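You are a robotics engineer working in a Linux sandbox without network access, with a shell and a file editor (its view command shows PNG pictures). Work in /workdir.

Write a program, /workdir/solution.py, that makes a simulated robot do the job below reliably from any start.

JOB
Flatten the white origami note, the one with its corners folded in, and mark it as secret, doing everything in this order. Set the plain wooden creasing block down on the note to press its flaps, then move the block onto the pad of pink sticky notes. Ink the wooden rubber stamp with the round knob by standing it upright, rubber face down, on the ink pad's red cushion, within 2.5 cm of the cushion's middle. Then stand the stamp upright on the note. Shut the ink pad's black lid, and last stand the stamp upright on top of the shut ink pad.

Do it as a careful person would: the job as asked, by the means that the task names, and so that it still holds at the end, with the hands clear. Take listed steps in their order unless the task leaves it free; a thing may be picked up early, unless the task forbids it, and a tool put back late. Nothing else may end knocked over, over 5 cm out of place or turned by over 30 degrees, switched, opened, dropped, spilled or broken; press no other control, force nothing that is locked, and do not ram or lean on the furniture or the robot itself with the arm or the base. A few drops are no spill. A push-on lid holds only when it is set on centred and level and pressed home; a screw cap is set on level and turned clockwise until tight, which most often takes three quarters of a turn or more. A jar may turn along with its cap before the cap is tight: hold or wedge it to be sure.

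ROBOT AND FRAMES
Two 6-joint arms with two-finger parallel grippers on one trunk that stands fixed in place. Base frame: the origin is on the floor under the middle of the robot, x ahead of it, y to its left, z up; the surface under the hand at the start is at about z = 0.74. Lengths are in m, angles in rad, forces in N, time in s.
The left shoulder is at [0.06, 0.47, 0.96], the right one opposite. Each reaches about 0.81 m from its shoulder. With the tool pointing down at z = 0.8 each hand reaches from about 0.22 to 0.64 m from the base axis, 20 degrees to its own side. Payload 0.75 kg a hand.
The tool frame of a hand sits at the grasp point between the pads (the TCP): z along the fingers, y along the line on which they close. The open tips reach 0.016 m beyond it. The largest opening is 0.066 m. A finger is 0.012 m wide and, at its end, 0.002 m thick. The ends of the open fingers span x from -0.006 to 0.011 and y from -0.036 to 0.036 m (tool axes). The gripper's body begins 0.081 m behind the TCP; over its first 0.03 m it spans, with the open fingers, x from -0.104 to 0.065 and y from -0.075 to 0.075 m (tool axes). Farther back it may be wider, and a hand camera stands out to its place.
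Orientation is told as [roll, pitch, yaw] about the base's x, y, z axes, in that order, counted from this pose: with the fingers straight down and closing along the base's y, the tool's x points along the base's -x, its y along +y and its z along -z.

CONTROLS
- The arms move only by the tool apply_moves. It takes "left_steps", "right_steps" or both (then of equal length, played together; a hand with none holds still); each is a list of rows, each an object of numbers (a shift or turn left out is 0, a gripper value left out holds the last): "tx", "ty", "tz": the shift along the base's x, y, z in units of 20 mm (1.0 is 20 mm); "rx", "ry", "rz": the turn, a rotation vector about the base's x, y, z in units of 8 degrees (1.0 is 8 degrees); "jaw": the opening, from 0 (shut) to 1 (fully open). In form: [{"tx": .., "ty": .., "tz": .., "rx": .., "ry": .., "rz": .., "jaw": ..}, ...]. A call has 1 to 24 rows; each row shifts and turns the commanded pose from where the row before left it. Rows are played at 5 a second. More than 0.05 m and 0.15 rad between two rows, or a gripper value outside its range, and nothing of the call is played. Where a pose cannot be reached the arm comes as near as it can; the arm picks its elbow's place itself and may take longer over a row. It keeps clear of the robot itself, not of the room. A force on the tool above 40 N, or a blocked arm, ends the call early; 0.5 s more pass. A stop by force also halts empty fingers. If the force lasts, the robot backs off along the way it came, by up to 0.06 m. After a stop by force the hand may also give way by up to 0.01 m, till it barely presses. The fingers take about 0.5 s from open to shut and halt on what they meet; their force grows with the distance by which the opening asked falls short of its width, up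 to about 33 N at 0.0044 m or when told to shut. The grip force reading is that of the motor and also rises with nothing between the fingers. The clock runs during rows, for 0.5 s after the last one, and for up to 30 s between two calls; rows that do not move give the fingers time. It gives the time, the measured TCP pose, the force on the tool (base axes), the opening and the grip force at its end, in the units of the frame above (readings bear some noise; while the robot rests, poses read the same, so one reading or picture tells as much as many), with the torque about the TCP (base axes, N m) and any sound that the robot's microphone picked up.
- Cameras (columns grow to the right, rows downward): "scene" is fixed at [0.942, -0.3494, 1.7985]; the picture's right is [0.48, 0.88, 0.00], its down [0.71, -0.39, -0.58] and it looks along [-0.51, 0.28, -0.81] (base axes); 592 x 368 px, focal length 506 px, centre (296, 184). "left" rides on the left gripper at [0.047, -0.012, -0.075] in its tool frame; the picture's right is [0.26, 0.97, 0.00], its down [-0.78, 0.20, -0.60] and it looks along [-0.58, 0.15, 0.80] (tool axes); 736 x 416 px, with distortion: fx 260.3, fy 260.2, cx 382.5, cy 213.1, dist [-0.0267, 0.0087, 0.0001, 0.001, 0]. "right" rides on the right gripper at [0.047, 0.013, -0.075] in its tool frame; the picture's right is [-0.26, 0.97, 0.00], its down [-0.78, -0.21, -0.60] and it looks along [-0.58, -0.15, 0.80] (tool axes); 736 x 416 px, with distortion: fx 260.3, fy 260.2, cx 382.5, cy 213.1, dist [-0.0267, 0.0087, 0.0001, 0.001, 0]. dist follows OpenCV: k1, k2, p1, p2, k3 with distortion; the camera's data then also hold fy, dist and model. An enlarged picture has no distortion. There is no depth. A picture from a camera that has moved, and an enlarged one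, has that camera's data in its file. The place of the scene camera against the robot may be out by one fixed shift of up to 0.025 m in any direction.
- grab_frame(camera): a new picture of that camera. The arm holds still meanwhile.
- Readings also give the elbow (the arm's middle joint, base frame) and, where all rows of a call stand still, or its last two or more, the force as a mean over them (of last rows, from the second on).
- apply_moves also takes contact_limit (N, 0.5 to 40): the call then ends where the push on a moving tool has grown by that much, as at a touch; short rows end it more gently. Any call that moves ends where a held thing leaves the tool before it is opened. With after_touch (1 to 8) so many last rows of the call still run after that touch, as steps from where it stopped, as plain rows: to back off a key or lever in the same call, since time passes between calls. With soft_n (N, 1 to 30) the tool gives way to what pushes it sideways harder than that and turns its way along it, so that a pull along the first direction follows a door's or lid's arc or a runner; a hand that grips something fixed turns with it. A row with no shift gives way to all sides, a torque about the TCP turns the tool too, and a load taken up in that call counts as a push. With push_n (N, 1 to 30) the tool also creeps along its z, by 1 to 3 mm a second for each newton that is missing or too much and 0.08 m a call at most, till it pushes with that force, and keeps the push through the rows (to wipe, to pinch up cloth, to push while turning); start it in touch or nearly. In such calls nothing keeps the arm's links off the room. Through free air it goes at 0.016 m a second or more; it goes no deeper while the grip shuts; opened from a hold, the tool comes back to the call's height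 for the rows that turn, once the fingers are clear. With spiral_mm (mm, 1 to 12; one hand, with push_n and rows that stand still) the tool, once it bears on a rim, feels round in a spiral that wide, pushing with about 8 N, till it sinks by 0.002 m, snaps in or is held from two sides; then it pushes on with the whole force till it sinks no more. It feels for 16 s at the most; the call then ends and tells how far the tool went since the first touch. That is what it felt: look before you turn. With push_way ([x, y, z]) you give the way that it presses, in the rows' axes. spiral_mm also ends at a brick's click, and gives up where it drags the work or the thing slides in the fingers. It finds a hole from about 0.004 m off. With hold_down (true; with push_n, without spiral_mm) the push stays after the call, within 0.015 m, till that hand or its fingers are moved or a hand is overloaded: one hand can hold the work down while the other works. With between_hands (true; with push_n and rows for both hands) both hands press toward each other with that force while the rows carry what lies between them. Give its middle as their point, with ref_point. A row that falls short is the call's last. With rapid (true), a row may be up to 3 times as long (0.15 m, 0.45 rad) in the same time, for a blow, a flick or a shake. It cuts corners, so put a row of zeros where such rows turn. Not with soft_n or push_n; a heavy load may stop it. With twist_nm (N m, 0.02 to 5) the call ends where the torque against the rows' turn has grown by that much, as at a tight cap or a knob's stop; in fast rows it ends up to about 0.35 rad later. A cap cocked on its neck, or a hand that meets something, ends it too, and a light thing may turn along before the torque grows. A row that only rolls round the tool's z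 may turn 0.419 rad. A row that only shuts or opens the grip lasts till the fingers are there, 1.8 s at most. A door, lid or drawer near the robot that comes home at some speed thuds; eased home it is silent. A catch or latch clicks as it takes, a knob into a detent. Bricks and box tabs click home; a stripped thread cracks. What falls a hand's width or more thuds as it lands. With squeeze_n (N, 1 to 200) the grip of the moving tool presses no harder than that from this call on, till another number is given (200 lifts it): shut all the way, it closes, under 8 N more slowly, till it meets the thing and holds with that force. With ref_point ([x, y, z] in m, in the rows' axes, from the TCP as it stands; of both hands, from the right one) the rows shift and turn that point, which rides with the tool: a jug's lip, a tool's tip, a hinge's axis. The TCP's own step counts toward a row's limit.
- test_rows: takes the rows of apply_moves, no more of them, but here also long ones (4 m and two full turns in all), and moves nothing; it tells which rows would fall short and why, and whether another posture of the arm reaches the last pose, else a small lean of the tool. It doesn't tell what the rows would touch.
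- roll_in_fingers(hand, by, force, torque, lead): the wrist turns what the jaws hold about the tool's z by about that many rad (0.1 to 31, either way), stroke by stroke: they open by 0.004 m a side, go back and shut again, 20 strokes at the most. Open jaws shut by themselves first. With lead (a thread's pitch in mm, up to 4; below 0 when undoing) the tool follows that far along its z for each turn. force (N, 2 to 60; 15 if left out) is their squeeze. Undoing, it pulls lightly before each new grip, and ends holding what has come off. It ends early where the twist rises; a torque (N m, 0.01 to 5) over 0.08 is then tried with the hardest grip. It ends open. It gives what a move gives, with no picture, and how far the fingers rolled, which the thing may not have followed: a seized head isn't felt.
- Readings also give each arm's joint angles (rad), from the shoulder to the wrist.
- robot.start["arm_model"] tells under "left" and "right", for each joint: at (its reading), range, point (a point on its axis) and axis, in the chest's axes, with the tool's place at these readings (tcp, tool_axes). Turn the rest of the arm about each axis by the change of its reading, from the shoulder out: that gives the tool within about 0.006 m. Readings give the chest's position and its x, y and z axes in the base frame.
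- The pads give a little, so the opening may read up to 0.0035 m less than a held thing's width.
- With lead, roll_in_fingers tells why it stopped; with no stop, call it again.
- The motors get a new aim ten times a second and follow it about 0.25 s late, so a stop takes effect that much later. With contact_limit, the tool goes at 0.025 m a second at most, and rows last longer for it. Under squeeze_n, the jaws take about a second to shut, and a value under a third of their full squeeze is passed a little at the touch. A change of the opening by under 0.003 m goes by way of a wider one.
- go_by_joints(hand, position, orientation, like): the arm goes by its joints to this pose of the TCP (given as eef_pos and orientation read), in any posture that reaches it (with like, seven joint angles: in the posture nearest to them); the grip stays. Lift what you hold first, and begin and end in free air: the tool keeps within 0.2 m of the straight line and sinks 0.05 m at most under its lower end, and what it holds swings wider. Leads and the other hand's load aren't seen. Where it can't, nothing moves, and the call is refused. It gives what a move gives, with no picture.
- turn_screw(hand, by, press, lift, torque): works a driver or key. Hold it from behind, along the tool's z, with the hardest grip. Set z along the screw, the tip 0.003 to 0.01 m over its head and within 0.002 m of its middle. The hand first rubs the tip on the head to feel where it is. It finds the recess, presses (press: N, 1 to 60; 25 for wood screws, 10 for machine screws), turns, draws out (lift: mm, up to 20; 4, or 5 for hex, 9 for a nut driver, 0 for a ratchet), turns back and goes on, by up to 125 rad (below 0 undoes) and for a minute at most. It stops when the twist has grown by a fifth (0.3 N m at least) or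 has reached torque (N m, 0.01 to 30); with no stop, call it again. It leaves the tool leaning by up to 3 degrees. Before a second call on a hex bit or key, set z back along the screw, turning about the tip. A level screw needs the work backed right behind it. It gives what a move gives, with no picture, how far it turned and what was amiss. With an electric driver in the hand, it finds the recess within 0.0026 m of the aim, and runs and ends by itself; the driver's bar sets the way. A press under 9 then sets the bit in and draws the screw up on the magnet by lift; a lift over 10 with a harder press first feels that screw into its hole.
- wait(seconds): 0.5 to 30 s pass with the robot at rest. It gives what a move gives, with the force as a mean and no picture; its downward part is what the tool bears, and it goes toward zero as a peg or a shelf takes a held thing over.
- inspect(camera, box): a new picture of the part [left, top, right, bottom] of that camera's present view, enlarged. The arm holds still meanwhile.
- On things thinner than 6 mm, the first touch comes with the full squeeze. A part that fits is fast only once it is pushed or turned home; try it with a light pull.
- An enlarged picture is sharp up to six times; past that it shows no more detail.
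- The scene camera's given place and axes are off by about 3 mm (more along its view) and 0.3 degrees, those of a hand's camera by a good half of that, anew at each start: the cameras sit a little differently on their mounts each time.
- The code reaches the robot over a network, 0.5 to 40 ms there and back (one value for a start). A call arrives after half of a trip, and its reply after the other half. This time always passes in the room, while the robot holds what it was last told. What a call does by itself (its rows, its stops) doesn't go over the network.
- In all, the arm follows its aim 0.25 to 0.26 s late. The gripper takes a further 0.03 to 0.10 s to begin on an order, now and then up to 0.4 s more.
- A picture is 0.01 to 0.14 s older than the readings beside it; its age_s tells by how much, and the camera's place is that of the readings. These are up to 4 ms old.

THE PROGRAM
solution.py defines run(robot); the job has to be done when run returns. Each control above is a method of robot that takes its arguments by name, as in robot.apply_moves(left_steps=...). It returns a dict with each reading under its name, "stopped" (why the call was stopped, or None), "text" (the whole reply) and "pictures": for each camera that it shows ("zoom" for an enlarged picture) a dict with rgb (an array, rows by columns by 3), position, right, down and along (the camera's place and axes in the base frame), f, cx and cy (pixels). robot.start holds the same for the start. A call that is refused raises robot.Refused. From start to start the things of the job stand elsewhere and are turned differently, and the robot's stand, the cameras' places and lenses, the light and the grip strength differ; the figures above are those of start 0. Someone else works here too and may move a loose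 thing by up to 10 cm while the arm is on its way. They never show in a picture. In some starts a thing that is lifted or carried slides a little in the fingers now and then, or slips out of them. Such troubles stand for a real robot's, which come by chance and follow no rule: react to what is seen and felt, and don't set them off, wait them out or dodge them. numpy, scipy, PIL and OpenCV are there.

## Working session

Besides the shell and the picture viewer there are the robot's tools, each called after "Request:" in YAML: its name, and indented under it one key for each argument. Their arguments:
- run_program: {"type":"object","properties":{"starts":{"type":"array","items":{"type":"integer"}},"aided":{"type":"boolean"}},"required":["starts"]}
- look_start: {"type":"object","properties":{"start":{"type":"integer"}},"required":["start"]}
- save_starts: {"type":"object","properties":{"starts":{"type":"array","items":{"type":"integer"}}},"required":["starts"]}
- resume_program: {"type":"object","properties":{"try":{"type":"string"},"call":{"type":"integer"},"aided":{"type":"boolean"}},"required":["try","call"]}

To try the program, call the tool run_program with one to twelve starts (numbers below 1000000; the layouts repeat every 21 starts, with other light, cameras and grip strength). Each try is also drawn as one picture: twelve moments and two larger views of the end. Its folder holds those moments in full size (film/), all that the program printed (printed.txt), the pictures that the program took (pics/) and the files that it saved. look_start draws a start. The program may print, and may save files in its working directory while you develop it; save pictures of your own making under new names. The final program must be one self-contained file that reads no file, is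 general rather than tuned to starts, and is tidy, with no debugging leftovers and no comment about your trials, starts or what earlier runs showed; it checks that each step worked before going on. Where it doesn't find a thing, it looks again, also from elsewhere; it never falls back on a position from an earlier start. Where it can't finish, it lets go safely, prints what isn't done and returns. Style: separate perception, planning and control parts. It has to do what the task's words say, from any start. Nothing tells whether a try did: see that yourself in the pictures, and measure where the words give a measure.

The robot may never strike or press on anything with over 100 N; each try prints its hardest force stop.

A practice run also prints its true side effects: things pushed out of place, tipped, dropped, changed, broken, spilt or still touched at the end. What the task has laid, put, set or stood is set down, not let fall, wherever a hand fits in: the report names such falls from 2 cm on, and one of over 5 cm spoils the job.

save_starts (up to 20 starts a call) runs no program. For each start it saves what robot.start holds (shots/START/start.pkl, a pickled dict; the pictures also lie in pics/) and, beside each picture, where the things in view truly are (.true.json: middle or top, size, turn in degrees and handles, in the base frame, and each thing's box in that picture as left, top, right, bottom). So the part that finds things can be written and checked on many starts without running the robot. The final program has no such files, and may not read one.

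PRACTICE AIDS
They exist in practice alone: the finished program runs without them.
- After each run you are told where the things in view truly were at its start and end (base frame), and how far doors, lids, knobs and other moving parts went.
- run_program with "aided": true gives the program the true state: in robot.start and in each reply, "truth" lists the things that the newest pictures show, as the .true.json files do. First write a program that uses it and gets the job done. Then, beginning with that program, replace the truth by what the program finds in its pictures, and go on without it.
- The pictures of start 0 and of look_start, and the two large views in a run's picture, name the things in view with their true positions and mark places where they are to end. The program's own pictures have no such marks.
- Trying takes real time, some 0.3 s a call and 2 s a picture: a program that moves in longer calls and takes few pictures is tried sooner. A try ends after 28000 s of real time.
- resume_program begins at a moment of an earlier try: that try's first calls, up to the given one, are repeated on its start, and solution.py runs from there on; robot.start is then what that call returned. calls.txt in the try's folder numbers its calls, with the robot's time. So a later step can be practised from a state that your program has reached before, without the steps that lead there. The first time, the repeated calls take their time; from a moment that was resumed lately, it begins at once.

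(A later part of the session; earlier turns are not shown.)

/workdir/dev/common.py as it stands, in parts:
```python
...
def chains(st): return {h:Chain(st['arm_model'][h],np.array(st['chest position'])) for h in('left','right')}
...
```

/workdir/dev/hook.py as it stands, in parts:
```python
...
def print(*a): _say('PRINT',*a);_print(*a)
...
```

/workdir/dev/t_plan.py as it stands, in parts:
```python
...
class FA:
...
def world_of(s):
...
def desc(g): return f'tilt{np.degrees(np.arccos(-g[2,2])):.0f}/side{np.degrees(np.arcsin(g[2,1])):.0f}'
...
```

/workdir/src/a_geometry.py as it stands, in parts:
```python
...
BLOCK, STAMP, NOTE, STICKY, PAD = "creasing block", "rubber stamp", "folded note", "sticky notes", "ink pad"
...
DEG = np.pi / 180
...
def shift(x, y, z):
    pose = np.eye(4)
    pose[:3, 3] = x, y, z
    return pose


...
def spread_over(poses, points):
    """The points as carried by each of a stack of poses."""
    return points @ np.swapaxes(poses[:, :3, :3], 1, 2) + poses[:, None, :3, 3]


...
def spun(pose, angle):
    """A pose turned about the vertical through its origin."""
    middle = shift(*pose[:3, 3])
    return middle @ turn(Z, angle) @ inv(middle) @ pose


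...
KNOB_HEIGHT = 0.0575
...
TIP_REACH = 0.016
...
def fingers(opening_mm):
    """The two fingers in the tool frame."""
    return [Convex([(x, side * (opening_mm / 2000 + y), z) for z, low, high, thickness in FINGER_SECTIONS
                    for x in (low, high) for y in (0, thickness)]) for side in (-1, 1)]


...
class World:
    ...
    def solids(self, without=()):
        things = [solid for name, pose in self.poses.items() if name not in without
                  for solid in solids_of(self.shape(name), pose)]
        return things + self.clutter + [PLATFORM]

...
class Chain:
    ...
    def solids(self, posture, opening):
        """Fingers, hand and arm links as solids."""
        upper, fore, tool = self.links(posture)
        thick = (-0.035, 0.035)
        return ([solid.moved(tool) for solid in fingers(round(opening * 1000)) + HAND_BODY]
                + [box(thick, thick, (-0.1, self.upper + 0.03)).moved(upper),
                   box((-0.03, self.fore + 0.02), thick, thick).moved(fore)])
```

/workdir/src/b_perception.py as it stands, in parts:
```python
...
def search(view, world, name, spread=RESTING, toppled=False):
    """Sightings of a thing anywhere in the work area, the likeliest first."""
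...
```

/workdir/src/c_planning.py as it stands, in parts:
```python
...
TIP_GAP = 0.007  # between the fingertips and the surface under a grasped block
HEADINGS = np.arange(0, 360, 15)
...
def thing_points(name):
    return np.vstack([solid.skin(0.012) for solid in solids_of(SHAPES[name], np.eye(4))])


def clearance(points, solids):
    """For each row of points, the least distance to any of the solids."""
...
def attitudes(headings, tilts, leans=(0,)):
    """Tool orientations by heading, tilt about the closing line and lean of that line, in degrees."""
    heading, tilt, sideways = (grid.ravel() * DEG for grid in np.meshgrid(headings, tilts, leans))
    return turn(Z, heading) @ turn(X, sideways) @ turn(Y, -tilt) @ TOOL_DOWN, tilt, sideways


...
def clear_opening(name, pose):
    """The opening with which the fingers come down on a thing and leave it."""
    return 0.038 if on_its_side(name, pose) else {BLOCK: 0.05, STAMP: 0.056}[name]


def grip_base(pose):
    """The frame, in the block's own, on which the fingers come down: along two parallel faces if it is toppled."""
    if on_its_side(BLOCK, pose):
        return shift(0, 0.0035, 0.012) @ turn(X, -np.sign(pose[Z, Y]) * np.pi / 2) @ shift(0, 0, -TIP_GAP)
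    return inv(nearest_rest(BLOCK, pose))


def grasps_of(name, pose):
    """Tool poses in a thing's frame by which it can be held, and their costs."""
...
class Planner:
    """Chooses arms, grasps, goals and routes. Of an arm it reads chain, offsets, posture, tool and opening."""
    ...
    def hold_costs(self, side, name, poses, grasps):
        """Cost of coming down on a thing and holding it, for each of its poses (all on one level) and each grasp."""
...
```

View /workdir/runs/027_start71/film/05_49s.png

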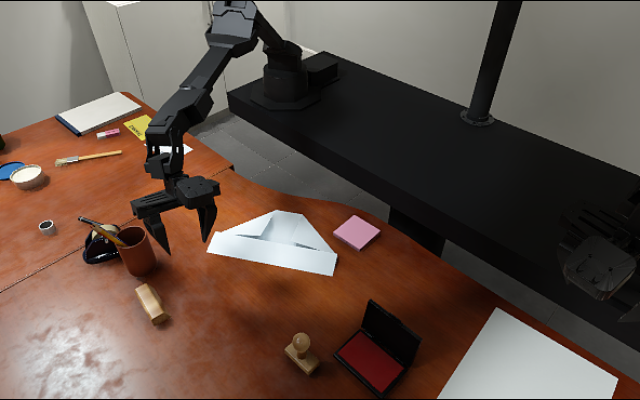

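```bash
cd /workdir; for r in runs/*; do grep -E "MOVED (creasing|rubber|sticky|ink|folded)" $r/trace.txt 2>/dev/null | python3 -c "
import sys,re
import math
o=[]
for l in sys.stdin:
    v=eval(re.search(r'\[.*\]',l).group())
    if math.hypot(*v[:2])>25: o.append(l.split()[0]+' '+l.split()[4]+str([int(x) for x in v]))
if o: print('$r'[5:],' '.join(o))
"; done
```

```text
010_start4 69.6 folded[-28, 19] 170.1 folded[27, 6]
010_start7 67.4 folded[-16, 28] 76.0 folded[-38, 7] 86.8 folded[25, -11] 91.6 folded[15, -47] 101.9 folded[31, -2]
011_start3 272.2 folded[89, 57] 272.2 ink[36, 41, 0]
012_start0 321.2 folded[-28, 3]
017_start1 60.2 creasing[52, 18, 0]
017_start48 63.3 creasing[-3, 123, -40]
018_start56 50.6 creasing[-49, 34, 0]
023_start56 100.0 creasing[16, 64, -34]
027_start71 46.3 creasing[58, -9, 0] 46.3 creasing[28, -4, 0]
027_start72 57.9 creasing[40, 8, -33]
027_start73 163.2 rubber[-68, 0, -79]
027_start74 180.1 rubber[96, 53, -75]
027_start75 128.9 rubber[42, 4, -78]
027_start76 137.9 rubber[101, 38, -69]
```

```bash
cd /workdir; sed -n 1,400p src/b_perception.py
```

```text
# ======================================================================================
# Perception
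# ======================================================================================

SURE, CONVINCING = 0.75, 0.92  # scores of a sighting
EDGE_DIRECTIONS = 8
FINEST_SCALE = 1700  # pixels per metre at which outlines are fitted, at most
RESTING = (0.02, 0.02, 1e-4, 1e-4, 1e-4, 0.3)  # spread allowed to a pose: three shifts, three turns
NEAR_HAND = (0.01, 0.01, 0.003, 0.01, 0.01, 0.2)
IN_HAND = (0.006, 0.0015, 0.006, 0.04, 0.3, 0.1)
LOOSE = (0.01, 0.01, 0.01, 0.15, 0.15, 0.15)


class View:
    """A picture without distortion, with its camera's pose (x right, y down, z along the view)."""

    def __init__(self, rgb, focal, centre, pose, robot_parts):
        self.rgb, self.focal, self.centre, self.pose, self.robot_parts = rgb, focal, centre, pose, robot_parts
        self.size = np.array(rgb.shape[1::-1])
        self._reduced = {}

    @classmethod
    def from_picture(cls, picture, robot_parts):
        rgb = np.ascontiguousarray(picture["rgb"], dtype=np.uint8)
        focal, (cx, cy) = picture["f"], (picture["cx"] - 0.5, picture["cy"] - 0.5)
        if picture.get("dist") is not None:
            lens = np.array([[focal, 0, cx], [0, picture.get("fy", focal), cy], [0, 0, 1]])
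            ideal = np.array([[focal, 0, cx], [0, focal, cy], [0, 0, 1]])
            rgb = cv2.undistort(rgb, lens, np.array(picture["dist"], float), None, ideal)
        pose = shift(*picture["position"])
        axes = np.array([picture["right"], picture["down"], picture["along"]]).T
        pose[:3, :3] = Rotation.from_matrix(axes).as_matrix()
        return cls(rgb, focal, np.array([cx, cy]), pose, robot_parts)

    @property
    def eye(self):
        return self.pose[:3, 3]

    def local(self, points):
        return (points - self.eye) @ self.pose[:3, :3]

    def project(self, points):
        local = self.local(points)
        return local[..., :2] / np.maximum(local[..., 2:], 0.005) * self.focal + self.centre

    def frames(self, points, border=3):
        """Whether each point falls within the picture."""
        pixels = self.project(points)
        return ((pixels > border) & (pixels < self.size - 1 - border)).all(-1) & (self.local(points)[..., Z] > 0.02)

    def shows(self, points, solids):
        """Whether each point is in the picture and hidden neither by the robot nor by the solids."""
        shown = self.frames(points)
        if len(points):
            rays = (points - self.eye) / norm(points - self.eye, axis=1, keepdims=True)
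            for solid in self.robot_parts + solids:
                offset = solid.middle - self.eye
                if offset @ offset - max((rays @ offset).max(), 0) ** 2 < solid.radius ** 2:
                    shown &= ~solid.hides(self.eye, points)
        return shown

    def on_level(self, pixel, height):
        ray = self.pose[:3, :3] @ np.append((pixel - self.centre) / self.focal, 1)
        return self.eye + ray * (height - self.eye[Z]) / min(ray[Z], -0.02)

    def scale(self, point):
        """Pixels per metre at a point."""
        return self.focal / max(self.local(point)[Z], 0.08)

    def suited_to(self, point):
        """This view, reduced if it shows the point in more detail than is of use."""
        factor = int(np.ceil(self.scale(point) / FINEST_SCALE))
        if factor == 1:
            return self
        if factor not in self._reduced:
            width, height = self.size // factor
            rgb = cv2.resize(self.rgb[:height * factor, :width * factor].astype(np.float32), (width, height),
                             interpolation=cv2.INTER_AREA)
            self._reduced[factor] = View(rgb, self.focal / factor, (self.centre + 0.5) / factor - 0.5, None, None)
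        view = self._reduced[factor]
        view.pose, view.robot_parts = self.pose, self.robot_parts
        return view

    @property
    def smooth(self):
        return cv2.GaussianBlur(self.rgb.astype(np.float32), (0, 0), 0.8)

    @cached_property
    def colours(self):
        """For each colour, how well each pixel fits it (0 to 255). Hue is used as glare leaves it unchanged."""
        red, green, blue = cv2.split(self.smooth)
        hue = (green - blue) / (np.maximum(red - np.minimum(green, blue), 0) + 4)
        depth = (red - np.minimum(green, blue)) / (red + 8)
        on_desk = (depth > 0.4) & (red > 40) & (hue > 0.15) & (hue < 0.4)
        desk_hue = float(np.clip(np.median(hue[on_desk]), 0.22, 0.35)) if on_desk.mean() > 0.05 else 0.29
        lit, yellow = ramp(red, 10, 25), np.maximum(ramp(hue, 0.7, 0.82), ramp(hue + depth / 2, 0.9, 1))
        fits = {
            "wood": ramp(hue, desk_hue + 0.02, desk_hue + 0.17) * (1 - yellow) * ramp(depth, 0.05, 0.2) * lit,
            "pink": ramp(hue, 0.2, 0) * ramp(depth, 0.07, 0.15) * ramp(depth, 0.58, 0.45) * ramp(red, 30, 60),
            "red": ramp(hue, 0.18, 0.07) * ramp(depth, 0.3, 0.5) * lit,
            "inked": ramp(hue, 0.16, 0.06) * ramp(depth, 0.12, 0.25) * lit,
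            "white": ramp(depth, 0.25, 0.03) * ramp(green, 70, 140),
            "black": ramp(red - blue, 24, 7) * ramp(green, 110, 50) * ramp(depth, 0.5, 0.3),
            "desk": ramp(abs(hue - desk_hue), 0.16, 0.1) * ramp(depth, 0.1, 0.2) * lit,
            "blue": ramp((blue - red) / (blue + 20), 0.15, 0.35),
            "yellow": yellow * ramp(depth, 0.4, 0.6) * lit,
        }
        return {colour: np.uint8(255 * fit + 0.5) for colour, fit in fits.items()}

    @cached_property
    def edges(self):
        """Strength (0 to 255) of the colour edge across each of several directions."""
        shade = np.log(self.smooth + 12)
        dx, dy = cv2.Sobel(shade, -1, 1, 0, scale=0.125), cv2.Sobel(shade, -1, 0, 1, scale=0.125)
        angles = np.arange(EDGE_DIRECTIONS, dtype=np.float32) * np.float32(np.pi / EDGE_DIRECTIONS)
        across = np.array([norm(np.cos(a) * dx + np.sin(a) * dy, axis=2) for a in angles])
        strength = np.maximum(across - np.roll(across, EDGE_DIRECTIONS // 2, 0) - 0.01, 0)
        return np.uint8(255 * strength / (strength + 0.06) + 0.5)

    def colour_at(self, colour, pixels):
        pixels = np.ascontiguousarray(pixels, np.float32)
        return cv2.remap(self.colours[colour], pixels, None, cv2.INTER_LINEAR, borderMode=cv2.BORDER_REPLICATE) / 255

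    def edge_at(self, normals, pixels):
        """Edge strength across each normal, at the row of pixels that belongs to it."""
        direction = np.round(np.arctan2(normals[:, Y], normals[:, X]) / np.pi * EDGE_DIRECTIONS) % EDGE_DIRECTIONS
        pixels = np.clip(pixels, 0, self.size - 1).astype(np.float32)
        pixels[..., Y] += direction[:, None] * self.size[Y]
        return cv2.remap(self.edges.reshape(-1, self.size[X]), pixels, None, cv2.INTER_LINEAR) / 255


@dataclass
class Sighting:
    pose: np.ndarray
    support: float  # share of the outline in view that lies on edges
    fill: float  # how well the colour inside the outline fits
    shown: float  # share of the outline that is in view

    @property
    def score(self):
        return self.support * ramp(self.fill, 0.1, 0.3) * ramp(self.shown, 0.12, 0.32) + 0.1 * self.fill * self.shown

    @property
    def sure(self):
        return self.score > SURE


@dataclass
class Matches:
    """Outline points (in the shape's frame) with the edges found for them."""
    points: np.ndarray
    normals: np.ndarray
    targets: np.ndarray
    weights: np.ndarray
    fill: float
    shown: float

    def misses(self, view, pose):
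        return ((self.targets - view.project(carry(pose, self.points))) * self.normals).sum(1)

    def support(self, view, pose):
        if len(self.points) < 8:
            return 0.0
        return float(np.mean(ramp(abs(self.misses(view, pose)), 2.2, 1.2) * self.weights))


def outline(view, shape, pose, count=90):
    """For each layer of a shape: its colour, points of its outline, and their outward normals in the picture."""
    eye = carry(inv(pose), view.eye)
    rims = []
    for _, solids in shape:
        rims.append([])
        for solid in solids:
            pixels = view.project(carry(pose, solid.corners))
            order = cv2.convexHull(pixels.astype(np.float32), returnPoints=False)[:, 0]
            order = np.append(order, order[0])
            sides = np.diff(pixels[order], axis=0)
            lengths = norm(sides, axis=1) + 1e-9
            normals = sides[:, ::-1] * [1, -1] / lengths[:, None]
            corners = solid.corners[order]
            walk = np.append(0, np.cumsum(np.minimum(norm(np.diff(corners, axis=0), axis=1),
                                                     lengths / view.scale(carry(pose, solid.middle)))))
            rims[-1].append((corners, walk, normals, (normals * pixels[order[:-1]]).sum(1)))
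    spacing = sum(rim[1][-1] for layer in rims for rim in layer) / count
    layers = []
    for (colour, solids), layer in zip(shape, rims):
        found = []
        for corners, walk, normals, _ in layer:
            marks = np.arange(spacing / 2, walk[-1], spacing)
            points = np.column_stack([np.interp(marks, walk, column) for column in corners.T])
            outward = normals[np.searchsorted(walk, marks) - 1]
            beside = view.project(carry(pose, points)) + 1.5 * outward
            free = np.all([(beside @ other.T - offsets).max(1) > 0 for _, _, other, offsets in layer], axis=0)
            found.append(np.hstack([points, outward])[free])
        found = np.vstack(found)
        for other in (solid for _, others in shape if others is not solids for solid in others):
            found = found[~other.hides(eye, found[:, :3])]
        if len(found):
            layers.append((colour, found[:, :3], found[:, 3:]))
    return layers


def match_edges(view, shape, pose, solids, reach, count=120):
    """Seek, within so many pixels across the outline, the edge at which the shape's colour ends."""
    offsets = np.arange(-reach - 3, reach + 3.1, 0.5)
    rows, fills, total = [np.zeros((0, 8))], [np.zeros(1)], 1
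    for colour, points, normals in outline(view, shape, pose, count):
        total += len(points)
        shown = view.shows(carry(pose, points), solids)
        if not shown.any():
            continue
        points, normals = points[shown], normals[shown]
        lines = view.project(carry(pose, points))[:, None] + normals[:, None] * offsets[:, None]
        means = cv2.blur(view.colour_at(colour, lines), (5, 1))
        inside, outside, lines = means[:, 2:-10], means[:, 10:-2], lines[:, 6:-6]
        evidence = inside - outside + view.edge_at(normals, lines)
        best = np.arange(len(points)), np.argmax(evidence - 0.25 * (offsets[6:-6] / reach) ** 2, axis=1)
        rows.append(np.column_stack([points, normals, lines[best], ramp(evidence[best], 0.2, 0.5)]))
        fills.append(inside[:, inside.shape[1] // 2 - 1])
    rows = np.vstack(rows)
    return Matches(rows[:, :3], rows[:, 3:5], rows[:, 5:7], rows[:, 7], float(np.concatenate(fills).mean()),
                   len(rows) / total)


def refine(view, shape, pose, solids, spread, anchor=None, reaches=(7, 5, 4, 3, 3), count=120):
    """Pull a shape's outline on to the picture's edges. The pose may change by `spread` in the anchor's frame."""
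    anchor = shift(*pose[:3, 3]) if anchor is None else anchor
    from_anchor, step = inv(anchor) @ pose, np.zeros(6)
    stiffness = np.diag(4 / np.square(spread))
    for reach in reaches:
        matches = match_edges(view, shape, pose, solids, reach, count)
        if len(matches.points) < 8:
            return Sighting(pose, 0, 0, matches.shown)
        for _ in range(2):
            points = carry(pose, matches.points)
            local = view.local(points)
            along = -(matches.normals * local[:, :2]).sum(1) / local[:, Z]
            pull = np.column_stack([matches.normals, along]) * view.focal / local[:, 2:]
            pull = pull @ view.pose[:3, :3].T @ anchor[:3, :3]
            slopes = np.hstack([pull, np.cross(carry(inv(anchor), points) - step[:3], pull)])
            misses = matches.misses(view, pose)
            weighted = slopes.T * matches.weights / (1 + (3 * misses / reach) ** 2)
            step += np.linalg.solve(weighted @ slopes + stiffness, weighted @ misses - stiffness @ step)
            pose = anchor @ twist(step) @ from_anchor
    matches = match_edges(view, shape, pose, solids, 4, count)
    return Sighting(pose, matches.support(view, pose), matches.fill, matches.shown)


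def outline_evidence(view, colour, pixels, normals, probe):
    """How well an outline fits, for each column of pixels at which its points may lie."""
    across = (normals[:, None] * probe).astype(np.float32)
    inside, outside = view.colour_at(colour, pixels - across), view.colour_at(colour, pixels + across)
    return (inside - outside + view.edge_at(normals, pixels) * (0.4 + 0.4 * inside)).sum(0)


def slide_outline(view, shape, pose, radius, stride, count=60):
    """Slide an outline over the picture by up to so many pixels; gives the best score and its shift."""
    steps = np.arange(-(radius // stride), radius // stride + 1) * stride
    shifts = np.array(np.meshgrid(steps, steps), np.float32).reshape(2, -1).T
    scores, total = np.zeros(len(shifts)), 1
    for colour, points, normals in outline(view, shape, pose, count):
        pixels = view.project(carry(pose, points)).astype(np.float32)[:, None] + shifts
        scores += outline_evidence(view, colour, pixels, normals, stride + 0.5)
        total += len(points)
    return scores.max() / total, shifts[scores.argmax()]


def best_resting_fit(view, guesses, solids, radius, spread, keep=3):
    """The best fit near any of the guesses, each a shape and a pose that may be off by `radius` on its level."""
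    view = view.suited_to(guesses[0][1][:3, 3])
    ranked = []
    for shape, pose in guesses:
        origin = pose[:3, 3]
        span = radius * view.scale(origin)
        score, pixels = slide_outline(view, shape, pose, span, max(1.5, span / 16))
        moved = view.on_level(view.project(origin) + pixels, origin[Z]) - origin
        ranked.append((score, shape, shift(*moved) @ pose))
    ranked.sort(key=lambda entry: -entry[0])
    return max((refine(view, shape, pose, solids, spread) for _, shape, pose in ranked[:keep]),
               key=lambda sighting: sighting.score)


def track(view, world, name, spread=RESTING, pose=None):
    """Look for a thing close to where it is thought to be."""
    pose = world.settled(name) if pose is None else pose
    shape, solids = world.shape(name), world.solids(without=(name, NOTE))
    unmoved = refine(view.suited_to(pose[:3, 3]), shape, pose, solids, spread)
    if unmoved.score > CONVINCING:
        return unmoved
    guesses = [(shape, spun(pose, angle * DEG)) for angle in (0, -10, 10, -20, 20)]
    return max(unmoved, best_resting_fit(view, guesses, solids, 0.02, spread, keep=2), key=lambda s: s.score)


def work_grid(spacing, height):
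    xs, ys = (np.arange(low, high, spacing) for low, high in WORK_AREA)
    return np.stack(np.broadcast_arrays(xs[:, None], ys, height), axis=-1)


# For each thing: telling colour, width of its patch, how far the patch may lie from the origin, step of turn.
SEARCH = {NOTE: ("white", 0.09, 0.07, 6), PAD: ("red", 0.04, 0.07, 12), STICKY: ("pink", 0.05, 0.04, 12),
          STAMP: ("wood", 0.03, 0.035, 15), BLOCK: ("wood", 0.03, 0.035, 12)}
SYMMETRY = {STICKY: 90, STAMP: 180}
FARTHEST_MOVE = 0.17  # from where a thing was last seen


def colour_patches(view, world, name, count=6):
    """Places in the work area where the view shows a patch of a thing's colour."""
    colour, width, radius, _ = SEARCH[name]
    spacing = 0.004
    grid = work_grid(spacing, DESK_Z + 0.012)
    pixels, framed = view.project(grid), view.frames(grid)
    if name in world.poses:
        framed &= norm(grid - world.poses[name][:3, 3], axis=2) < FARTHEST_MOVE + radius
    if name in (PAD, STICKY) and NOTE in world.poses:
        framed &= NOTE_SHEET.distance(carry(inv(world.poses[NOTE]), grid) * [1, 1, 0]) > 0.001
    tint, blur = view.colour_at(colour, pixels) * framed, width / spacing / 3
    heat = cv2.GaussianBlur(tint, (0, 0), blur)
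    if colour == "wood":
        wide = cv2.getStructuringElement(cv2.MORPH_ELLIPSE, (int(0.075 / spacing) | 1,) * 2)
        heat -= cv2.morphologyEx(heat, cv2.MORPH_OPEN, wide)
    places = []
    while len(places) < count and heat.max() > 0.15:
        place = grid[np.unravel_index(heat.argmax(), heat.shape)]
        heat[norm(grid - place, axis=2) < 1.3 * radius] = 0
        places.append(shift(*place))
    return places


def plausible(view, world, name, pose):
    """Whether a wooden thing can be at a pose: clear of the other one, and wood-coloured to its middle."""
    other = {STAMP: BLOCK, BLOCK: STAMP}.get(name)
    if other is None:
        return True
    core = np.vstack([(solid.corners + solid.middle) / 2 for solid in solids_of(SHAPES[name], pose)])
    core = core[view.shows(core, world.solids(without=(name, NOTE)))]
    return (len(core) > 0 and view.colour_at("wood", view.project(core)[None]).mean() > 0.25
            and (other not in world.poses or gap(world.poses[other], pose) > 0.03))


def search_at(view, world, name, place, spread=RESTING, toppled=False):
    """Look for a thing, turned any way, around a place."""
    _, _, radius, step = SEARCH[name]
    angles = np.arange(0, 360 if toppled else SYMMETRY.get(name, 360), step) * DEG
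    level = world.support(place[:3, 3])[1] if name in (STAMP, BLOCK) else DESK_Z
    guesses = [(world.shape(name), shift(*place[:2, 3], level) @ turn(Z, angle) @ rest)
               for angle in angles for rest in resting_poses(name, toppled)]
    found = best_resting_fit(view, guesses, world.solids(without=(name, NOTE)), radius, spread)
    if 0.4 < found.score < CONVINCING:
        found = track(view, world, name, spread, found.pose)
    return found if plausible(view, world, name, found.pose) else replace(found, support=found.support / 2)


def search(view, world, name, spread=RESTING, toppled=False):
    """Sightings of a thing anywhere in the work area, the likeliest first."""
    found = []
    for place in colour_patches(view, world, name):
        found.append(search_at(view, world, name, place, spread, toppled))
        if found[-1].score > 0.97 and name not in (STAMP, BLOCK):
            break
    return sorted(found, key=lambda sighting: -sighting.score)


def consensus(views, world, name):
    """The pose of a thing on which most views agree; None unless two of them do."""
    solids = world.solids(without=(name, NOTE))

    def votes(pose):
        found = [refine(view.suited_to(pose[:3, 3]), world.shape(name), pose, solids, RESTING) for view in views]
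        return sum(sighting.score for sighting in found if sighting.sure and gap(sighting.pose, pose) < 0.012)

    rated = [(votes(world.poses[name]), world.poses[name])] if name in world.poses else [(0, None)]
    if rated[0][0] < 2.5:
        rated += [(votes(sighting.pose), sighting.pose) for view in views
                  for sighting in search(view, world, name)[:2] if sighting.sure]
    most, pose = max(rated, key=lambda entry: entry[0])
    return pose if most > 2 * SURE else None


def find_in_hand(view, world, name, tool, grasp):
    """Look for a held thing; `grasp` is the tool's pose in the thing's frame as last known."""
    view = view.suited_to(carry(tool, [0, 0, 0.02]))
    shape, ranked = world.shape(name), []
    swings = np.arange(-90, 91, 7.5) if name == STAMP else np.arange(-30, 31, 7.5)
    for swing, slide in product(swings, (-0.005, 0, 0.005, 0.01)):
        pose = tool @ shift(0, 0, slide) @ turn(Y, swing * DEG) @ inv(grasp)
        matches = match_edges(view, shape, pose, [], 5, 70)
        ranked.append((matches.weights.sum() * matches.fill / 70 - 0.001 * abs(swing), pose))
    ranked.sort(key=lambda entry: -entry[0])
    guesses = [tool @ inv(grasp)] + [pose for _, pose in ranked[:4]]
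    return max((refine(view, shape, pose, [], IN_HAND, tool, (9, 7, 5, 4, 3, 3)) for pose in guesses),
               key=lambda sighting: sighting.score)


def pot_evidence(view, feet):
    """For each foot point, how clearly the view shows the rim and the sides of a pencil pot standing there."""
    toward = np.arctan2(*(view.eye - feet)[:, 1::-1].T)[:, None]
    rim, front = np.linspace(0, 2 * np.pi, 20, endpoint=False), np.linspace(-1.1, 1.1, 5)
    side = np.arccos(np.minimum(POT_RADIUS / norm((view.eye - feet)[:, :2], axis=1), 1))[:, None]
```

```bash
cd /workdir; sed -n 400,720p src/b_perception.py
```

```text
    side = np.arccos(np.minimum(POT_RADIUS / norm((view.eye - feet)[:, :2], axis=1), 1))[:, None]
    angles = toward + np.hstack([np.tile(np.r_[rim, front], (len(feet), 1)), side * np.repeat([-1, 1], 4)])
    heights = POT_HEIGHT * np.r_[np.ones(20), np.zeros(5), np.tile([0.2, 0.4, 0.6, 0.8], 2)]
    around = np.stack([np.cos(angles), np.sin(angles), np.zeros_like(angles)], axis=-1)
    points = feet[:, None] + (POT_RADIUS - 0.001) * around + heights[:, None] * [0, 0, 1]
    tangents = np.cross([0, 0, 1], around)
    tangents[:, 25:] = 0, 0, 1
    pixels = view.project(points).reshape(-1, 2)
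    normals = (view.project(points + 0.001 * tangents).reshape(-1, 2) - pixels)[:, ::-1] * [1, -1]
    direction = np.round(np.arctan2(normals[:, Y], normals[:, X]) / np.pi * EDGE_DIRECTIONS).astype(int)
    slack = 2 * int(0.002 * view.scale(feet.mean(0))) + 3
    edges = np.array([cv2.GaussianBlur(cv2.dilate(layer, np.ones((slack, slack))), (3, 3), 0) for layer in view.edges])
    column, row = np.clip(np.round(pixels), 0, view.size - 1).astype(int).T
    along, crosswise = (edges[(direction + quarter) % EDGE_DIRECTIONS, row, column].reshape(angles.shape) / 255
                        for quarter in (0, EDGE_DIRECTIONS // 2))
    strength = np.minimum(along - 0.5 * crosswise, 0.35) / 0.35
    shown = view.shows(feet + [0, 0, POT_HEIGHT], []) * view.frames(points).mean(1)
    return (strength * view.frames(points)).mean(1) * (shown > 0), shown


def find_pencil_pot(views, world):
    """The pose of the one tall obstacle on the desk; None if there is none."""
    feet = work_grid(0.005, DESK_Z).reshape(-1, 3)
    for pose in world.poses.values():
        feet = feet[norm(feet[:, :2] - pose[:2, 3], axis=1) > 0.045]
    scores, batches = np.zeros(len(feet)), 8
    for first in range(batches):
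        strength, shown = np.sum([pot_evidence(view, feet[first::batches]) for view in views], axis=0)
        scores[first::batches] = (strength + 0.2) / (shown + 1)
    return shift(*feet[scores.argmax()]) if scores.max() > 0.3 else None


def seen_through(view, points):
    """Whether the view shows none of the pencils' colours at each point or close around it."""
    width = 2 * int(0.008 * view.scale(points.mean(0))) + 1
    vivid = cv2.blur(np.max([view.colours[colour] for colour in ("red", "yellow", "blue")], axis=0), (width, width))
    column, row = np.clip(np.round(view.project(points)), 0, view.size - 1).astype(int).T
    return view.shows(points, []) & (vivid[row, column] < 10)


def pot_solids(views, pose):
    """The pot, and the room taken by every way of leaning out of it that no view rules out for a pencil."""
    heights = np.append(np.linspace(POT_HEIGHT, PENCIL_HEIGHT - 0.03, 8), PENCIL_HEIGHT)
    pencil = np.column_stack([0.49 * heights - 0.023, np.zeros_like(heights), heights])
    pencils = spread_over(pose @ turn(Z, np.arange(0, 360, 10) * DEG), pencil)
    painted = pencils[:, :-1].reshape(-1, 3)
    possible = np.all([seen_through(view, painted).reshape(len(pencils), -1).mean(1) < 0.6 for view in views], axis=0)
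    possible |= np.roll(possible, 1) | np.roll(possible, -1) | ~possible.any()
    ends = pencils[possible][:, [0, -1]].reshape(-1, 1, 3)
    return [lathe(((POT_RADIUS, 0), (POT_RADIUS, POT_HEIGHT)), 12).moved(pose),
            Convex((ends + slab(0.008, 0.008, -0.004, 0.004).corners).reshape(-1, 3))]


@dataclass
class Shot:
    """A picture as it was taken: the camera's name, its pose by the readings, and both arms' state."""
    camera: str
    view: View
    read_pose: np.ndarray
    postures: dict
    openings: dict


class Calibration:
    """The zero errors of the arms' joints and the error in the scene camera's pose."""
    JOINT_SPREAD = np.array([2, 1, 1.5, 4, 4, 4]) * DEG
    SCENE_SPREAD = np.array([0.015, 0.015, 0.015, 0.005, 0.005, 0.005])
    PLAY = np.array([0.0015, 0.0015, 0.0015, 0.004, 0.004, 0.004])

    def __init__(self, chains):
        self.chains = chains
        self.offsets = {side: np.zeros(6) for side in chains}
        self.scene_error = np.zeros(6)
        self.doubt = 0.025

    def correction(self, side, posture):
        """Takes a pose on a hand from where it is read to where it is."""
        true, read = self.chains[side].tool([posture + self.offsets[side], posture])
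        return true @ inv(read)

    def camera_pose(self, shot):
        if shot.camera == "scene":
            return shot.read_pose @ twist(self.scene_error)
        return self.correction(shot.camera, shot.postures[shot.camera]) @ shot.read_pose

    def view(self, shot):
        """The shot's view, with the camera and the robot where they truly are."""
        shot.view.pose = self.camera_pose(shot)
        shot.view.robot_parts = []
        for side, chain in self.chains.items():
            solids = chain.solids(shot.postures[side] + self.offsets[side], shot.openings[side])
            own = side == shot.camera
            shot.view.robot_parts += [solid.grown(0.002 if own else self.doubt) for solid in solids]
        return shot.view

    def fit(self, shots, world):
        """Adjust the errors and the things' poses till all pictures agree; gives each arm's agreement."""
        for side in self.chains:
            own = [shot for shot in shots if shot.camera == side]
            rated = []
            for offsets in [self._offsets_from(shot, world) for shot in own]:
                self.offsets[side] = offsets
                rated.append((np.mean([self._agreement(shot, world) for shot in own]), offsets))
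            self.offsets[side] = max(rated, key=lambda entry: entry[0])[1]
        for reach in (12, 8, 5, 3):
            self._adjust(shots, world, reach)
        self.doubt = 0.008
        return {side: np.mean([self._agreement(shot, world) for shot in shots if shot.camera == side])
                for side in self.chains}

    @staticmethod
    def _layout(view, world):
        """All things before a camera, as one shape in the base frame."""
        return [(colour, [solid.moved(pose) for solid in solids]) for name, pose in world.poses.items()
                if view.frames(pose[:3, 3], border=-150) for colour, solids in world.shape(name)]

    def _agreement(self, shot, world):
        view = self.view(shot)
        layout = self._layout(view, world)
        if not layout:
            return 0.0
        found = refine(view, layout, np.eye(4), [], self.PLAY * 2, view.pose, (8, 5, 3), 300)
        return found.support * ramp(found.fill, 0.1, 0.4)

    def _offsets_from(self, shot, world):
        """Joint errors that make one hand picture agree with the layout."""
        side, posture = shot.camera, shot.postures[shot.camera]
        self.offsets[side] = np.zeros(6)
        view, tool = self.view(shot), self.chains[side].tool(posture)
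        layout = self._layout(view, world)
        if not layout:
            return np.zeros(6)
        wrist = tool @ shift(0, 0, -self.chains[side].hand)
        swing, roll = np.arange(-12, 12.1, 1) * DEG, np.arange(-16, 16.1, 1) * DEG
        poses = (wrist @ turn(Z, roll[:, None, None]) @ turn(X, swing[:, None]) @ turn(Y, swing) @ inv(wrist))
        poses = poses.reshape(-1, 4, 4)
        scores = np.zeros(len(poses))
        for colour, points, normals in outline(view, layout, np.eye(4), 160):
            batches = (view.project(spread_over(batch, points)).swapaxes(0, 1) for batch in np.array_split(poses, 16))
            scores += np.concatenate([outline_evidence(view, colour, pixels, normals, 4) for pixels in batches])
        guesses = []
        for _ in range(4):
            guesses.append(poses[scores.argmax()])
            scores[abs(poses - guesses[-1])[:, :3, :3].max((1, 2)) < 3.5 * DEG] = -np.inf
        found = max((refine(view, layout, pose, [], LOOSE, tool, (14, 11, 8, 6, 4, 3), 300) for pose in guesses),
                    key=lambda sighting: sighting.support * sighting.shown * sighting.fill)
        offsets = self.chains[side].solve(inv(found.pose) @ tool) - posture
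        return np.clip(offsets, -4 * self.JOINT_SPREAD, 4 * self.JOINT_SPREAD)

    def _adjust(self, shots, world, reach):
        """One round of a joint least-squares fit to the edges within so many pixels of the outlines."""
        sides, poses = list(self.chains), dict(world.poses)
        matched = []
        for shot in shots:
            view, seen = self.view(shot), {}
            for name, pose in poses.items():
                if view.frames(pose[:3, 3], border=-150):
                    matches = match_edges(view, world.shape(name), pose, world.solids(without=(name, NOTE)), reach, 60)
                    if matches.fill > 0.2 and matches.weights.sum() > 0.5 * len(matches.weights) + 3:
                        seen[name] = matches
            matched.append(seen)

        def misses(values):
            errors = values[3 * len(poses):].reshape(-1, 6)
            for (name, pose), (x, y, yaw) in zip(poses.items(), values.reshape(-1, 3)):
                world.poses[name] = shift(x, y, 0) @ pose @ turn(Z, yaw)
            self.scene_error, self.offsets = errors[0].copy(), dict(zip(sides, errors[1:3].copy()))
            rows = [errors[0] / self.SCENE_SPREAD, errors[1:3] / self.JOINT_SPREAD, errors[3:] / self.PLAY]
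            for shot, seen, play in zip(shots, matched, errors[3:]):
                shot.view.pose = self.camera_pose(shot) @ twist(play * (shot.camera != "scene"))
                for name, matches in seen.items():
                    pixels = matches.misses(shot.view, world.poses[name])
                    rows.append(matches.weights * np.arcsinh(4 * pixels / reach) * reach / 8)
            return np.concatenate([row.ravel() for row in rows])

        start = np.concatenate([np.zeros(3 * len(poses)), self.scene_error, *self.offsets.values(),
                                np.zeros(6 * len(shots))])
        misses(least_squares(misses, start, x_scale=0.01, max_nfev=3).x)


ZOOM_FIELD = {NOTE: 0.32, PAD: 0.2, STICKY: 0.14, STAMP: 0.14, BLOCK: 0.14, POT: 0.22}
LID_ANGLES = np.r_[0, 30:181:10] * DEG


class Eyes:
    """Keeps the world in step with what the cameras show."""

    def __init__(self, rig, world):
        self.shoot, self.calibration, self.world = rig.shoot, rig.calibration, world

    def view(self, camera):
        return self.calibration.view(self.shoot(camera))

    def zoom(self, shot, name, pose):
        """An enlarged picture of a thing's place in a shot."""
        view, middle = self.calibration.view(shot), carry(pose, [0, 0, 0.025])
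        height = np.clip(view.scale(middle) * ZOOM_FIELD[name], view.size[Y] / 6, view.size[Y])
        half = view.size * height / view.size[Y] / 2
        centre = np.clip(view.project(middle), half, view.size - half)
        return self.shoot(shot.camera, np.append(centre - half, centre + half))

    def confirm(self, view, name, spread=RESTING):
        """Whether the view shows a thing about where it should be; if so, its pose is brought up to date."""
        if name not in self.world.poses:
            return False
        sighting = track(view, self.world, name, spread)
        if sighting.sure:
            self.world.poses[name] = sighting.pose
        return sighting.sure

    def seek(self, shot, name, upright=False):
        """Search a shot for a thing and check the likely places enlarged. Gives the enlargement that shows it."""
        spread = RESTING if shot.camera == "scene" else NEAR_HAND
        lies = (False, True) if name in (BLOCK, STAMP) and not upright else (False,)
        best, pose, proof = SURE, None, None
        for candidate in search(self.calibration.view(shot), self.world, name, spread)[:4]:
            if best < CONVINCING and candidate.score > 0.25:
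                closer = self.zoom(shot, name, candidate.pose)
                for toppled in lies:
                    found = search_at(self.calibration.view(closer), self.world, name, candidate.pose, spread, toppled)
                    score = found.score - toppled * (0.15 if name == BLOCK else 0.05)
                    if score > best and (found.shown > 0.55 or found.score > 0.95):
                        best, pose, proof = score, found.pose, closer
                    if best > 1:
                        break
        if proof:
            self.world.poses[name] = pose
        return proof

    def cross_check(self, shots):
        """Find the pencil pot and what is still missing; the wooden things, easily mistaken, need two witnesses."""
        views = [self.calibration.view(shot) for shot in shots]
        pot = find_pencil_pot(views, self.world)
        if pot is not None:
            closer = self.calibration.view(self.zoom(self.shoot("scene"), POT, pot @ shift(0, 0, 0.08)))
            self.world.clutter = pot_solids(views + [closer], pot)
        for name in [name for name in THINGS if name in (STAMP, BLOCK) or name not in self.world.poses]:
            self.world.poses[name] = consensus(views, self.world, name)
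            if self.world.poses[name] is None:
                del self.world.poses[name]

    def locate(self, name, side=None):
        """Find a thing, first by a hand's camera if one is near. False if no camera shows it from where it stands."""
        near = self.shoot(side) if side else None
        if name == NOTE and name in self.world.poses:
            self.read_note_colour(filter(None, (self.shoot("scene"), near)))
        if near and self.confirm(self.calibration.view(near), name, NEAR_HAND):
            return True
        scene = self.shoot("scene")
        known = self.world.poses.get(name)
        found = (known is not None and self.confirm(self.calibration.view(self.zoom(scene, name, known)), name)
                 or known is not None and name in (NOTE, STICKY) and self.glimpse(name, side) > 0.15
                 or self.seek(scene, name) or near and self.seek(near, name)
                 or known is not None and name == PAD and self.read_lid(side))
        if found and near:
            self.confirm(self.calibration.view(near), name, NEAR_HAND)
        return bool(found)

    def close_views(self, name, side):
        """Views of a thing's last place: the scene camera's enlarged, and that of a hand if one is near."""
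        pose = self.world.poses[name]
        shots = [self.zoom(self.shoot("scene"), name, pose)] + ([self.shoot(side)] if side else [])
        return [self.calibration.view(shot).suited_to(pose[:3, 3]) for shot in shots]

    def glimpse(self, name, side):
        """How far the little that shows of a hidden thing speaks for (above 0) or against its last place."""
        pose, solids = self.world.settled(name), self.world.solids(without=(name, NOTE))
        seen = [refine(view, self.world.shape(name), pose, solids, NEAR_HAND) for view in self.close_views(name, side)]
        fitting = sum(part.shown * part.support for part in seen if part.fill > 0.2 and gap(part.pose, pose) < 0.012)
        return 4 * fitting - 3 * sum(part.shown for part in seen)

    def review(self):
        """Find again whatever the scene camera no longer shows at its place."""
        view = self.view("scene")
        for name, pose in list(self.world.poses.items()):
            seen = refine(view, self.world.shape(name), pose, self.world.solids(without=(name, NOTE)), RESTING)
            if seen.shown > 0.4 and (not seen.sure or gap(seen.pose, pose) > 0.008):
                self.locate(name)

    def in_hand(self, side, name, tool, grasp):
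        """The tool's pose in the frame of the thing that it holds."""
        sighting = find_in_hand(self.view(side), self.world, name, tool, grasp)
        return inv(sighting.pose) @ tool if sighting.sure else grasp

    def read_lid(self, side=None):
        """Bring the lid's angle up to date; False if it cannot be seen."""
        pose, solids = self.world.settled(PAD), self.world.solids(without=(PAD, NOTE))
        views = self.close_views(PAD, side)
        scores = np.array([[refine(view, pad_shape(angle), pose, solids, NEAR_HAND, reaches=(14, 10, 7, 5, 3)).score
                            for view in views] for angle in LID_ANGLES])
        best = (scores.mean(1) + 0.05 * np.isclose(LID_ANGLES, self.world.lid_angle)).argmax()
        if scores[best].max() > SURE:
            self.world.lid_angle = LID_ANGLES[best]
        return scores[best].max() > SURE

    def read_block_side(self, side):
        """See which of its faces the block lies on; one view alone may mistake that."""
        pose, solids = self.world.settled(BLOCK), self.world.solids(without=(BLOCK, NOTE))
        place, views, rated = pose @ inv(nearest_rest(BLOCK, pose)), self.close_views(BLOCK, side), []
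        rests = zip(resting_poses(BLOCK, False) + resting_poses(BLOCK, True), (0, 0.04, 0.08, 0.12))
        for (rest, doubt), heading in product(rests, (0, np.pi)):
            guesses = [(SHAPES[BLOCK], place @ turn(Z, heading) @ rest)]
            seen = [best_resting_fit(view, guesses, solids, 0.015, NEAR_HAND) for view in views]
            rated.append((np.mean([part.score for part in seen]) - doubt, max(seen, key=lambda part: part.score).pose))
        self.world.poses[BLOCK] = max(rated, key=lambda entry: entry[0])[1]

    def read_note_colour(self, shots):
        """See whether the note has taken the ink's colour."""
        spots, votes = carry(self.world.poses[NOTE], NOTE_SHEET.skin(0.02)), {"white": 0, "inked": 0}
        for view in map(self.calibration.view, shots):
            shown = view.shows(spots, self.world.solids(without=(NOTE,)))
            for colour in votes:
                votes[colour] += view.colour_at(colour, view.project(spots)[None])[0] @ shown
        if max(votes.values()) > 5:
            self.world.note_colour = max(votes, key=votes.get)

    def bare_desk(self, spots):
        """For each spot, the share of its surroundings that the scene camera shows as bare desk."""
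        view = self.view("scene")
        around = spots[:, None] + [(x, y, 0) for x, y in product(np.linspace(-0.05, 0.05, 7), repeat=2)]
        return (view.colour_at("desk", view.project(around)) * view.frames(around)).mean(1)
```

```bash
cd /workdir/dev; cat > t_shift.py <<'E'
from t_plan import *
name=[BLOCK,STAMP][int(sys.argv[1])]
tot=[]
for s in range(21):
    st,w=world_of(s);C=chains(st);A={h:FA(C[h]) for h in C};P=Planner(w,A);p0=w.poses[name];row=[]
    for r in (0.06,0.1):
      for a in np.arange(0,360,30)*DEG:
        p=shift(r*np.cos(a),r*np.sin(a),0)@p0
        if clearance(spread_over(p[None],thing_points(name)),w.solids(without=(name,)))[0]<0.005: continue
        w.poses[name]=p
        g,c=grasps_of(name,p)
        k=min((P.hold_costs(h,name,p[None],g)[0]+c).min() for h in C)
        row.append(k);tot.append(k)
    print(s,p0[:2,3],' '.join(f'{k:.0f}' for k in row if k>10),flush=True)
tot=np.array(tot);print(len(tot),(tot>=100).mean(),(tot>=20).mean(),(tot>=10).mean())
E
export OPENBLAS_NUM_THREADS=1; timeout 500 python3 t_shift.py 0 > /tmp/a.txt & timeout 500 python3 t_shift.py 1 > /tmp/b.txt; wait; cat /tmp/a.txt /tmp/b.txt
```

```text
0 [ 0.47 -0.26] 
1 [ 0.31 -0.31] 
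2 [ 0.51 -0.27] 
3 [ 0.43 -0.29] 
4 [ 0.49 -0.3 ] 
5 [ 0.52 -0.27] 
6 [ 0.29 -0.31] 102
7 [ 0.38 -0.32] 
8 [ 0.6  -0.15] 121 120 14 114 135 135 135 32
9 [ 0.47 -0.3 ] 
10 [ 0.37 -0.31] 
11 [ 0.34 -0.34] 
12 [ 0.42 -0.3 ] 
13 [ 0.42 -0.36] 
14 [ 0.47 -0.31] 
15 [ 0.41 -0.21] 
16 [ 0.48 -0.25] 
17 [ 0.46 -0.29] 
18 [ 0.42 -0.27] 
19 [ 0.42 -0.27] 
20 [ 0.47 -0.29] 52
302 0.023178807947019868 0.029801324503311258 0.033112582781456956
0 [ 0.53 -0.19] 
1 [ 0.51 -0.2 ] 
2 [ 0.45 -0.24] 
3 [ 0.63 -0.11] 124 135 128
4 [ 0.48 -0.22] 
5 [ 0.5  -0.16] 
6 [ 0.5  -0.09] 
7 [ 0.53 -0.1 ] 
8 [0.57 0.12] 
9 [ 0.5  -0.03] 
10 [ 0.54 -0.18] 
11 [ 0.55 -0.24] 
12 [ 0.51 -0.26] 
13 [ 0.48 -0.22] 
14 [ 0.51 -0.11] 
15 [ 0.51 -0.18] 
16 [ 0.55 -0.14] 11
17 [ 0.58 -0.16] 
18 [ 0.54 -0.16] 
19 [ 0.49 -0.18] 
20 [ 0.58 -0.11] 11 16
425 0.007058823529411765 0.007058823529411765 0.01411764705882353
```

```bash
cd /workdir/dev; cat > t_shift2.py <<'E'
from t_plan import *
def gr(name,pose,tilts,leans):
    if name==STAMP:
        turns, tilt, sideways = attitudes(HEADINGS, tilts, leans)
        return shift(0, 0, KNOB_HEIGHT) @ turns @ shift(-0.003, 0, 0.002), tilt ** 2 + 10 * sideways ** 2
    turns, tilt, sideways = attitudes((0, 180), tilts, leans)
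    turns = turns @ shift(0, 0, -TIP_REACH / 2)
    tips = np.vstack([finger.corners for finger in fingers(round(clear_opening(name, pose) * 1000))])
    turns[:, Z, 3] += TIP_GAP - 0.017 * abs(sideways) - spread_over(turns, tips)[..., Z].min(1)
    offsets = (-0.029, -0.016, 0, 0.016, 0.029)
    return (np.vstack([grip_base(pose) @ shift(along, 0, 0) @ turns for along in offsets]),
            np.concatenate([1.5 * tilt ** 2 + 14 * abs(sideways) + 80 * abs(along) for along in offsets]))
for name,ss in((BLOCK,(6,8,20)),(STAMP,(3,))):
  for s in ss:
    st,w=world_of(s);C=chains(st);A={h:FA(C[h]) for h in C};P=Planner(w,A);p0=w.poses[name]
    for r in (0.06,0.1):
      for a in np.arange(0,360,30)*DEG:
        p=shift(r*np.cos(a),r*np.sin(a),0)@p0
        if clearance(spread_over(p[None],thing_points(name)),w.solids(without=(name,)))[0]<0.005: continue
        w.poses[name]=p
        def f(g,c,skews=(0,)):
            best=(999,)
            for sk in skews:
              gg=np.array([spun(x,sk*DEG) for x in g])
              for h in C:
                k=P.hold_costs(h,name,p[None],gg)[0]+c+abs(sk)/10
                best=min(best,(round(k.min()),h[0],sk,desc(g[k.argmin()])))
            return best
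        k=f(*grasps_of(name,p))
        if k[0]>10:
            print(s,p[:2,3],k,f(*gr(name,p,range(-70,71,10),(-10,0,10))),f(*grasps_of(name,p),(-30,0,30)),f(*gr(name,p,range(-60,61,10),(-10,0,10)),(-30,0,30)))
E
export OPENBLAS_NUM_THREADS=1; timeout 500 python3 t_shift2.py
```

```text
6 [ 0.19 -0.31] (102, 'r', 0, 'tilt30/side0') (102, 'r', 0, 'tilt30/side0') (11, 'r', -30, 'tilt40/side0') (11, 'r', -30, 'tilt40/side0')
8 [ 0.66 -0.15] (121, 'r', 0, 'tilt41/side10') (115, 'r', 0, 'tilt61/side10') (14, 'r', -30, 'tilt41/side-10') (14, 'r', -30, 'tilt41/side-10')
8 [ 0.66 -0.12] (120, 'r', 0, 'tilt41/side-10') (114, 'r', 0, 'tilt61/side10') (11, 'r', -30, 'tilt41/side-10') (11, 'r', -30, 'tilt41/side-10')
8 [ 0.63 -0.1 ] (14, 'r', 0, 'tilt41/side-10') (14, 'r', 0, 'tilt41/side-10') (6, 'r', -30, 'tilt40/side0') (6, 'r', -30, 'tilt40/side0')
8 [ 0.66 -0.18] (114, 'r', 0, 'tilt41/side10') (110, 'r', 0, 'tilt61/side10') (34, 'r', -30, 'tilt22/side-10') (34, 'r', -30, 'tilt22/side-10')
8 [ 0.7  -0.15] (135, 'l', 0, 'tilt0/side0') (135, 'l', 0, 'tilt0/side0') (121, 'r', -30, 'tilt41/side-10') (110, 'r', -30, 'tilt60/side0')
8 [ 0.69 -0.1 ] (135, 'l', 0, 'tilt0/side0') (135, 'l', 0, 'tilt0/side0') (126, 'r', -30, 'tilt41/side-10') (111, 'r', -30, 'tilt60/side0')
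8 [ 0.65 -0.07] (135, 'l', 0, 'tilt0/side0') (130, 'r', 0, 'tilt61/side10') (11, 'r', -30, 'tilt41/side-10') (10, 'r', -30, 'tilt50/side0')
8 [ 0.6  -0.25] (32, 'r', 0, 'tilt41/side10') (14, 'r', 0, 'tilt51/side-10') (8, 'r', -30, 'tilt20/side0') (8, 'r', -30, 'tilt20/side0')
20 [ 0.47 -0.39] (52, 'r', 0, 'tilt41/side10') (10, 'r', 0, 'tilt51/side10') (10, 'r', -30, 'tilt40/side0') (10, 'r', -30, 'tilt40/side0')
3 [ 0.73 -0.11] (124, 'r', 0, 'tilt60/side0') (114, 'r', 0, 'tilt70/side0') (124, 'r', 0, 'tilt60/side0') (122, 'r', 0, 'tilt60/side0')
3 [ 0.71 -0.06] (135, 'l', 0, 'tilt0/side0') (128, 'r', 0, 'tilt70/side0') (135, 'l', 0, 'tilt0/side0') (135, 'l', 0, 'tilt0/side0')
3 [ 0.68 -0.02] (128, 'r', 0, 'tilt61/side12') (117, 'r', 0, 'tilt70/side-10') (128, 'r', 0, 'tilt61/side12') (126, 'r', 0, 'tilt61/side-10')
```

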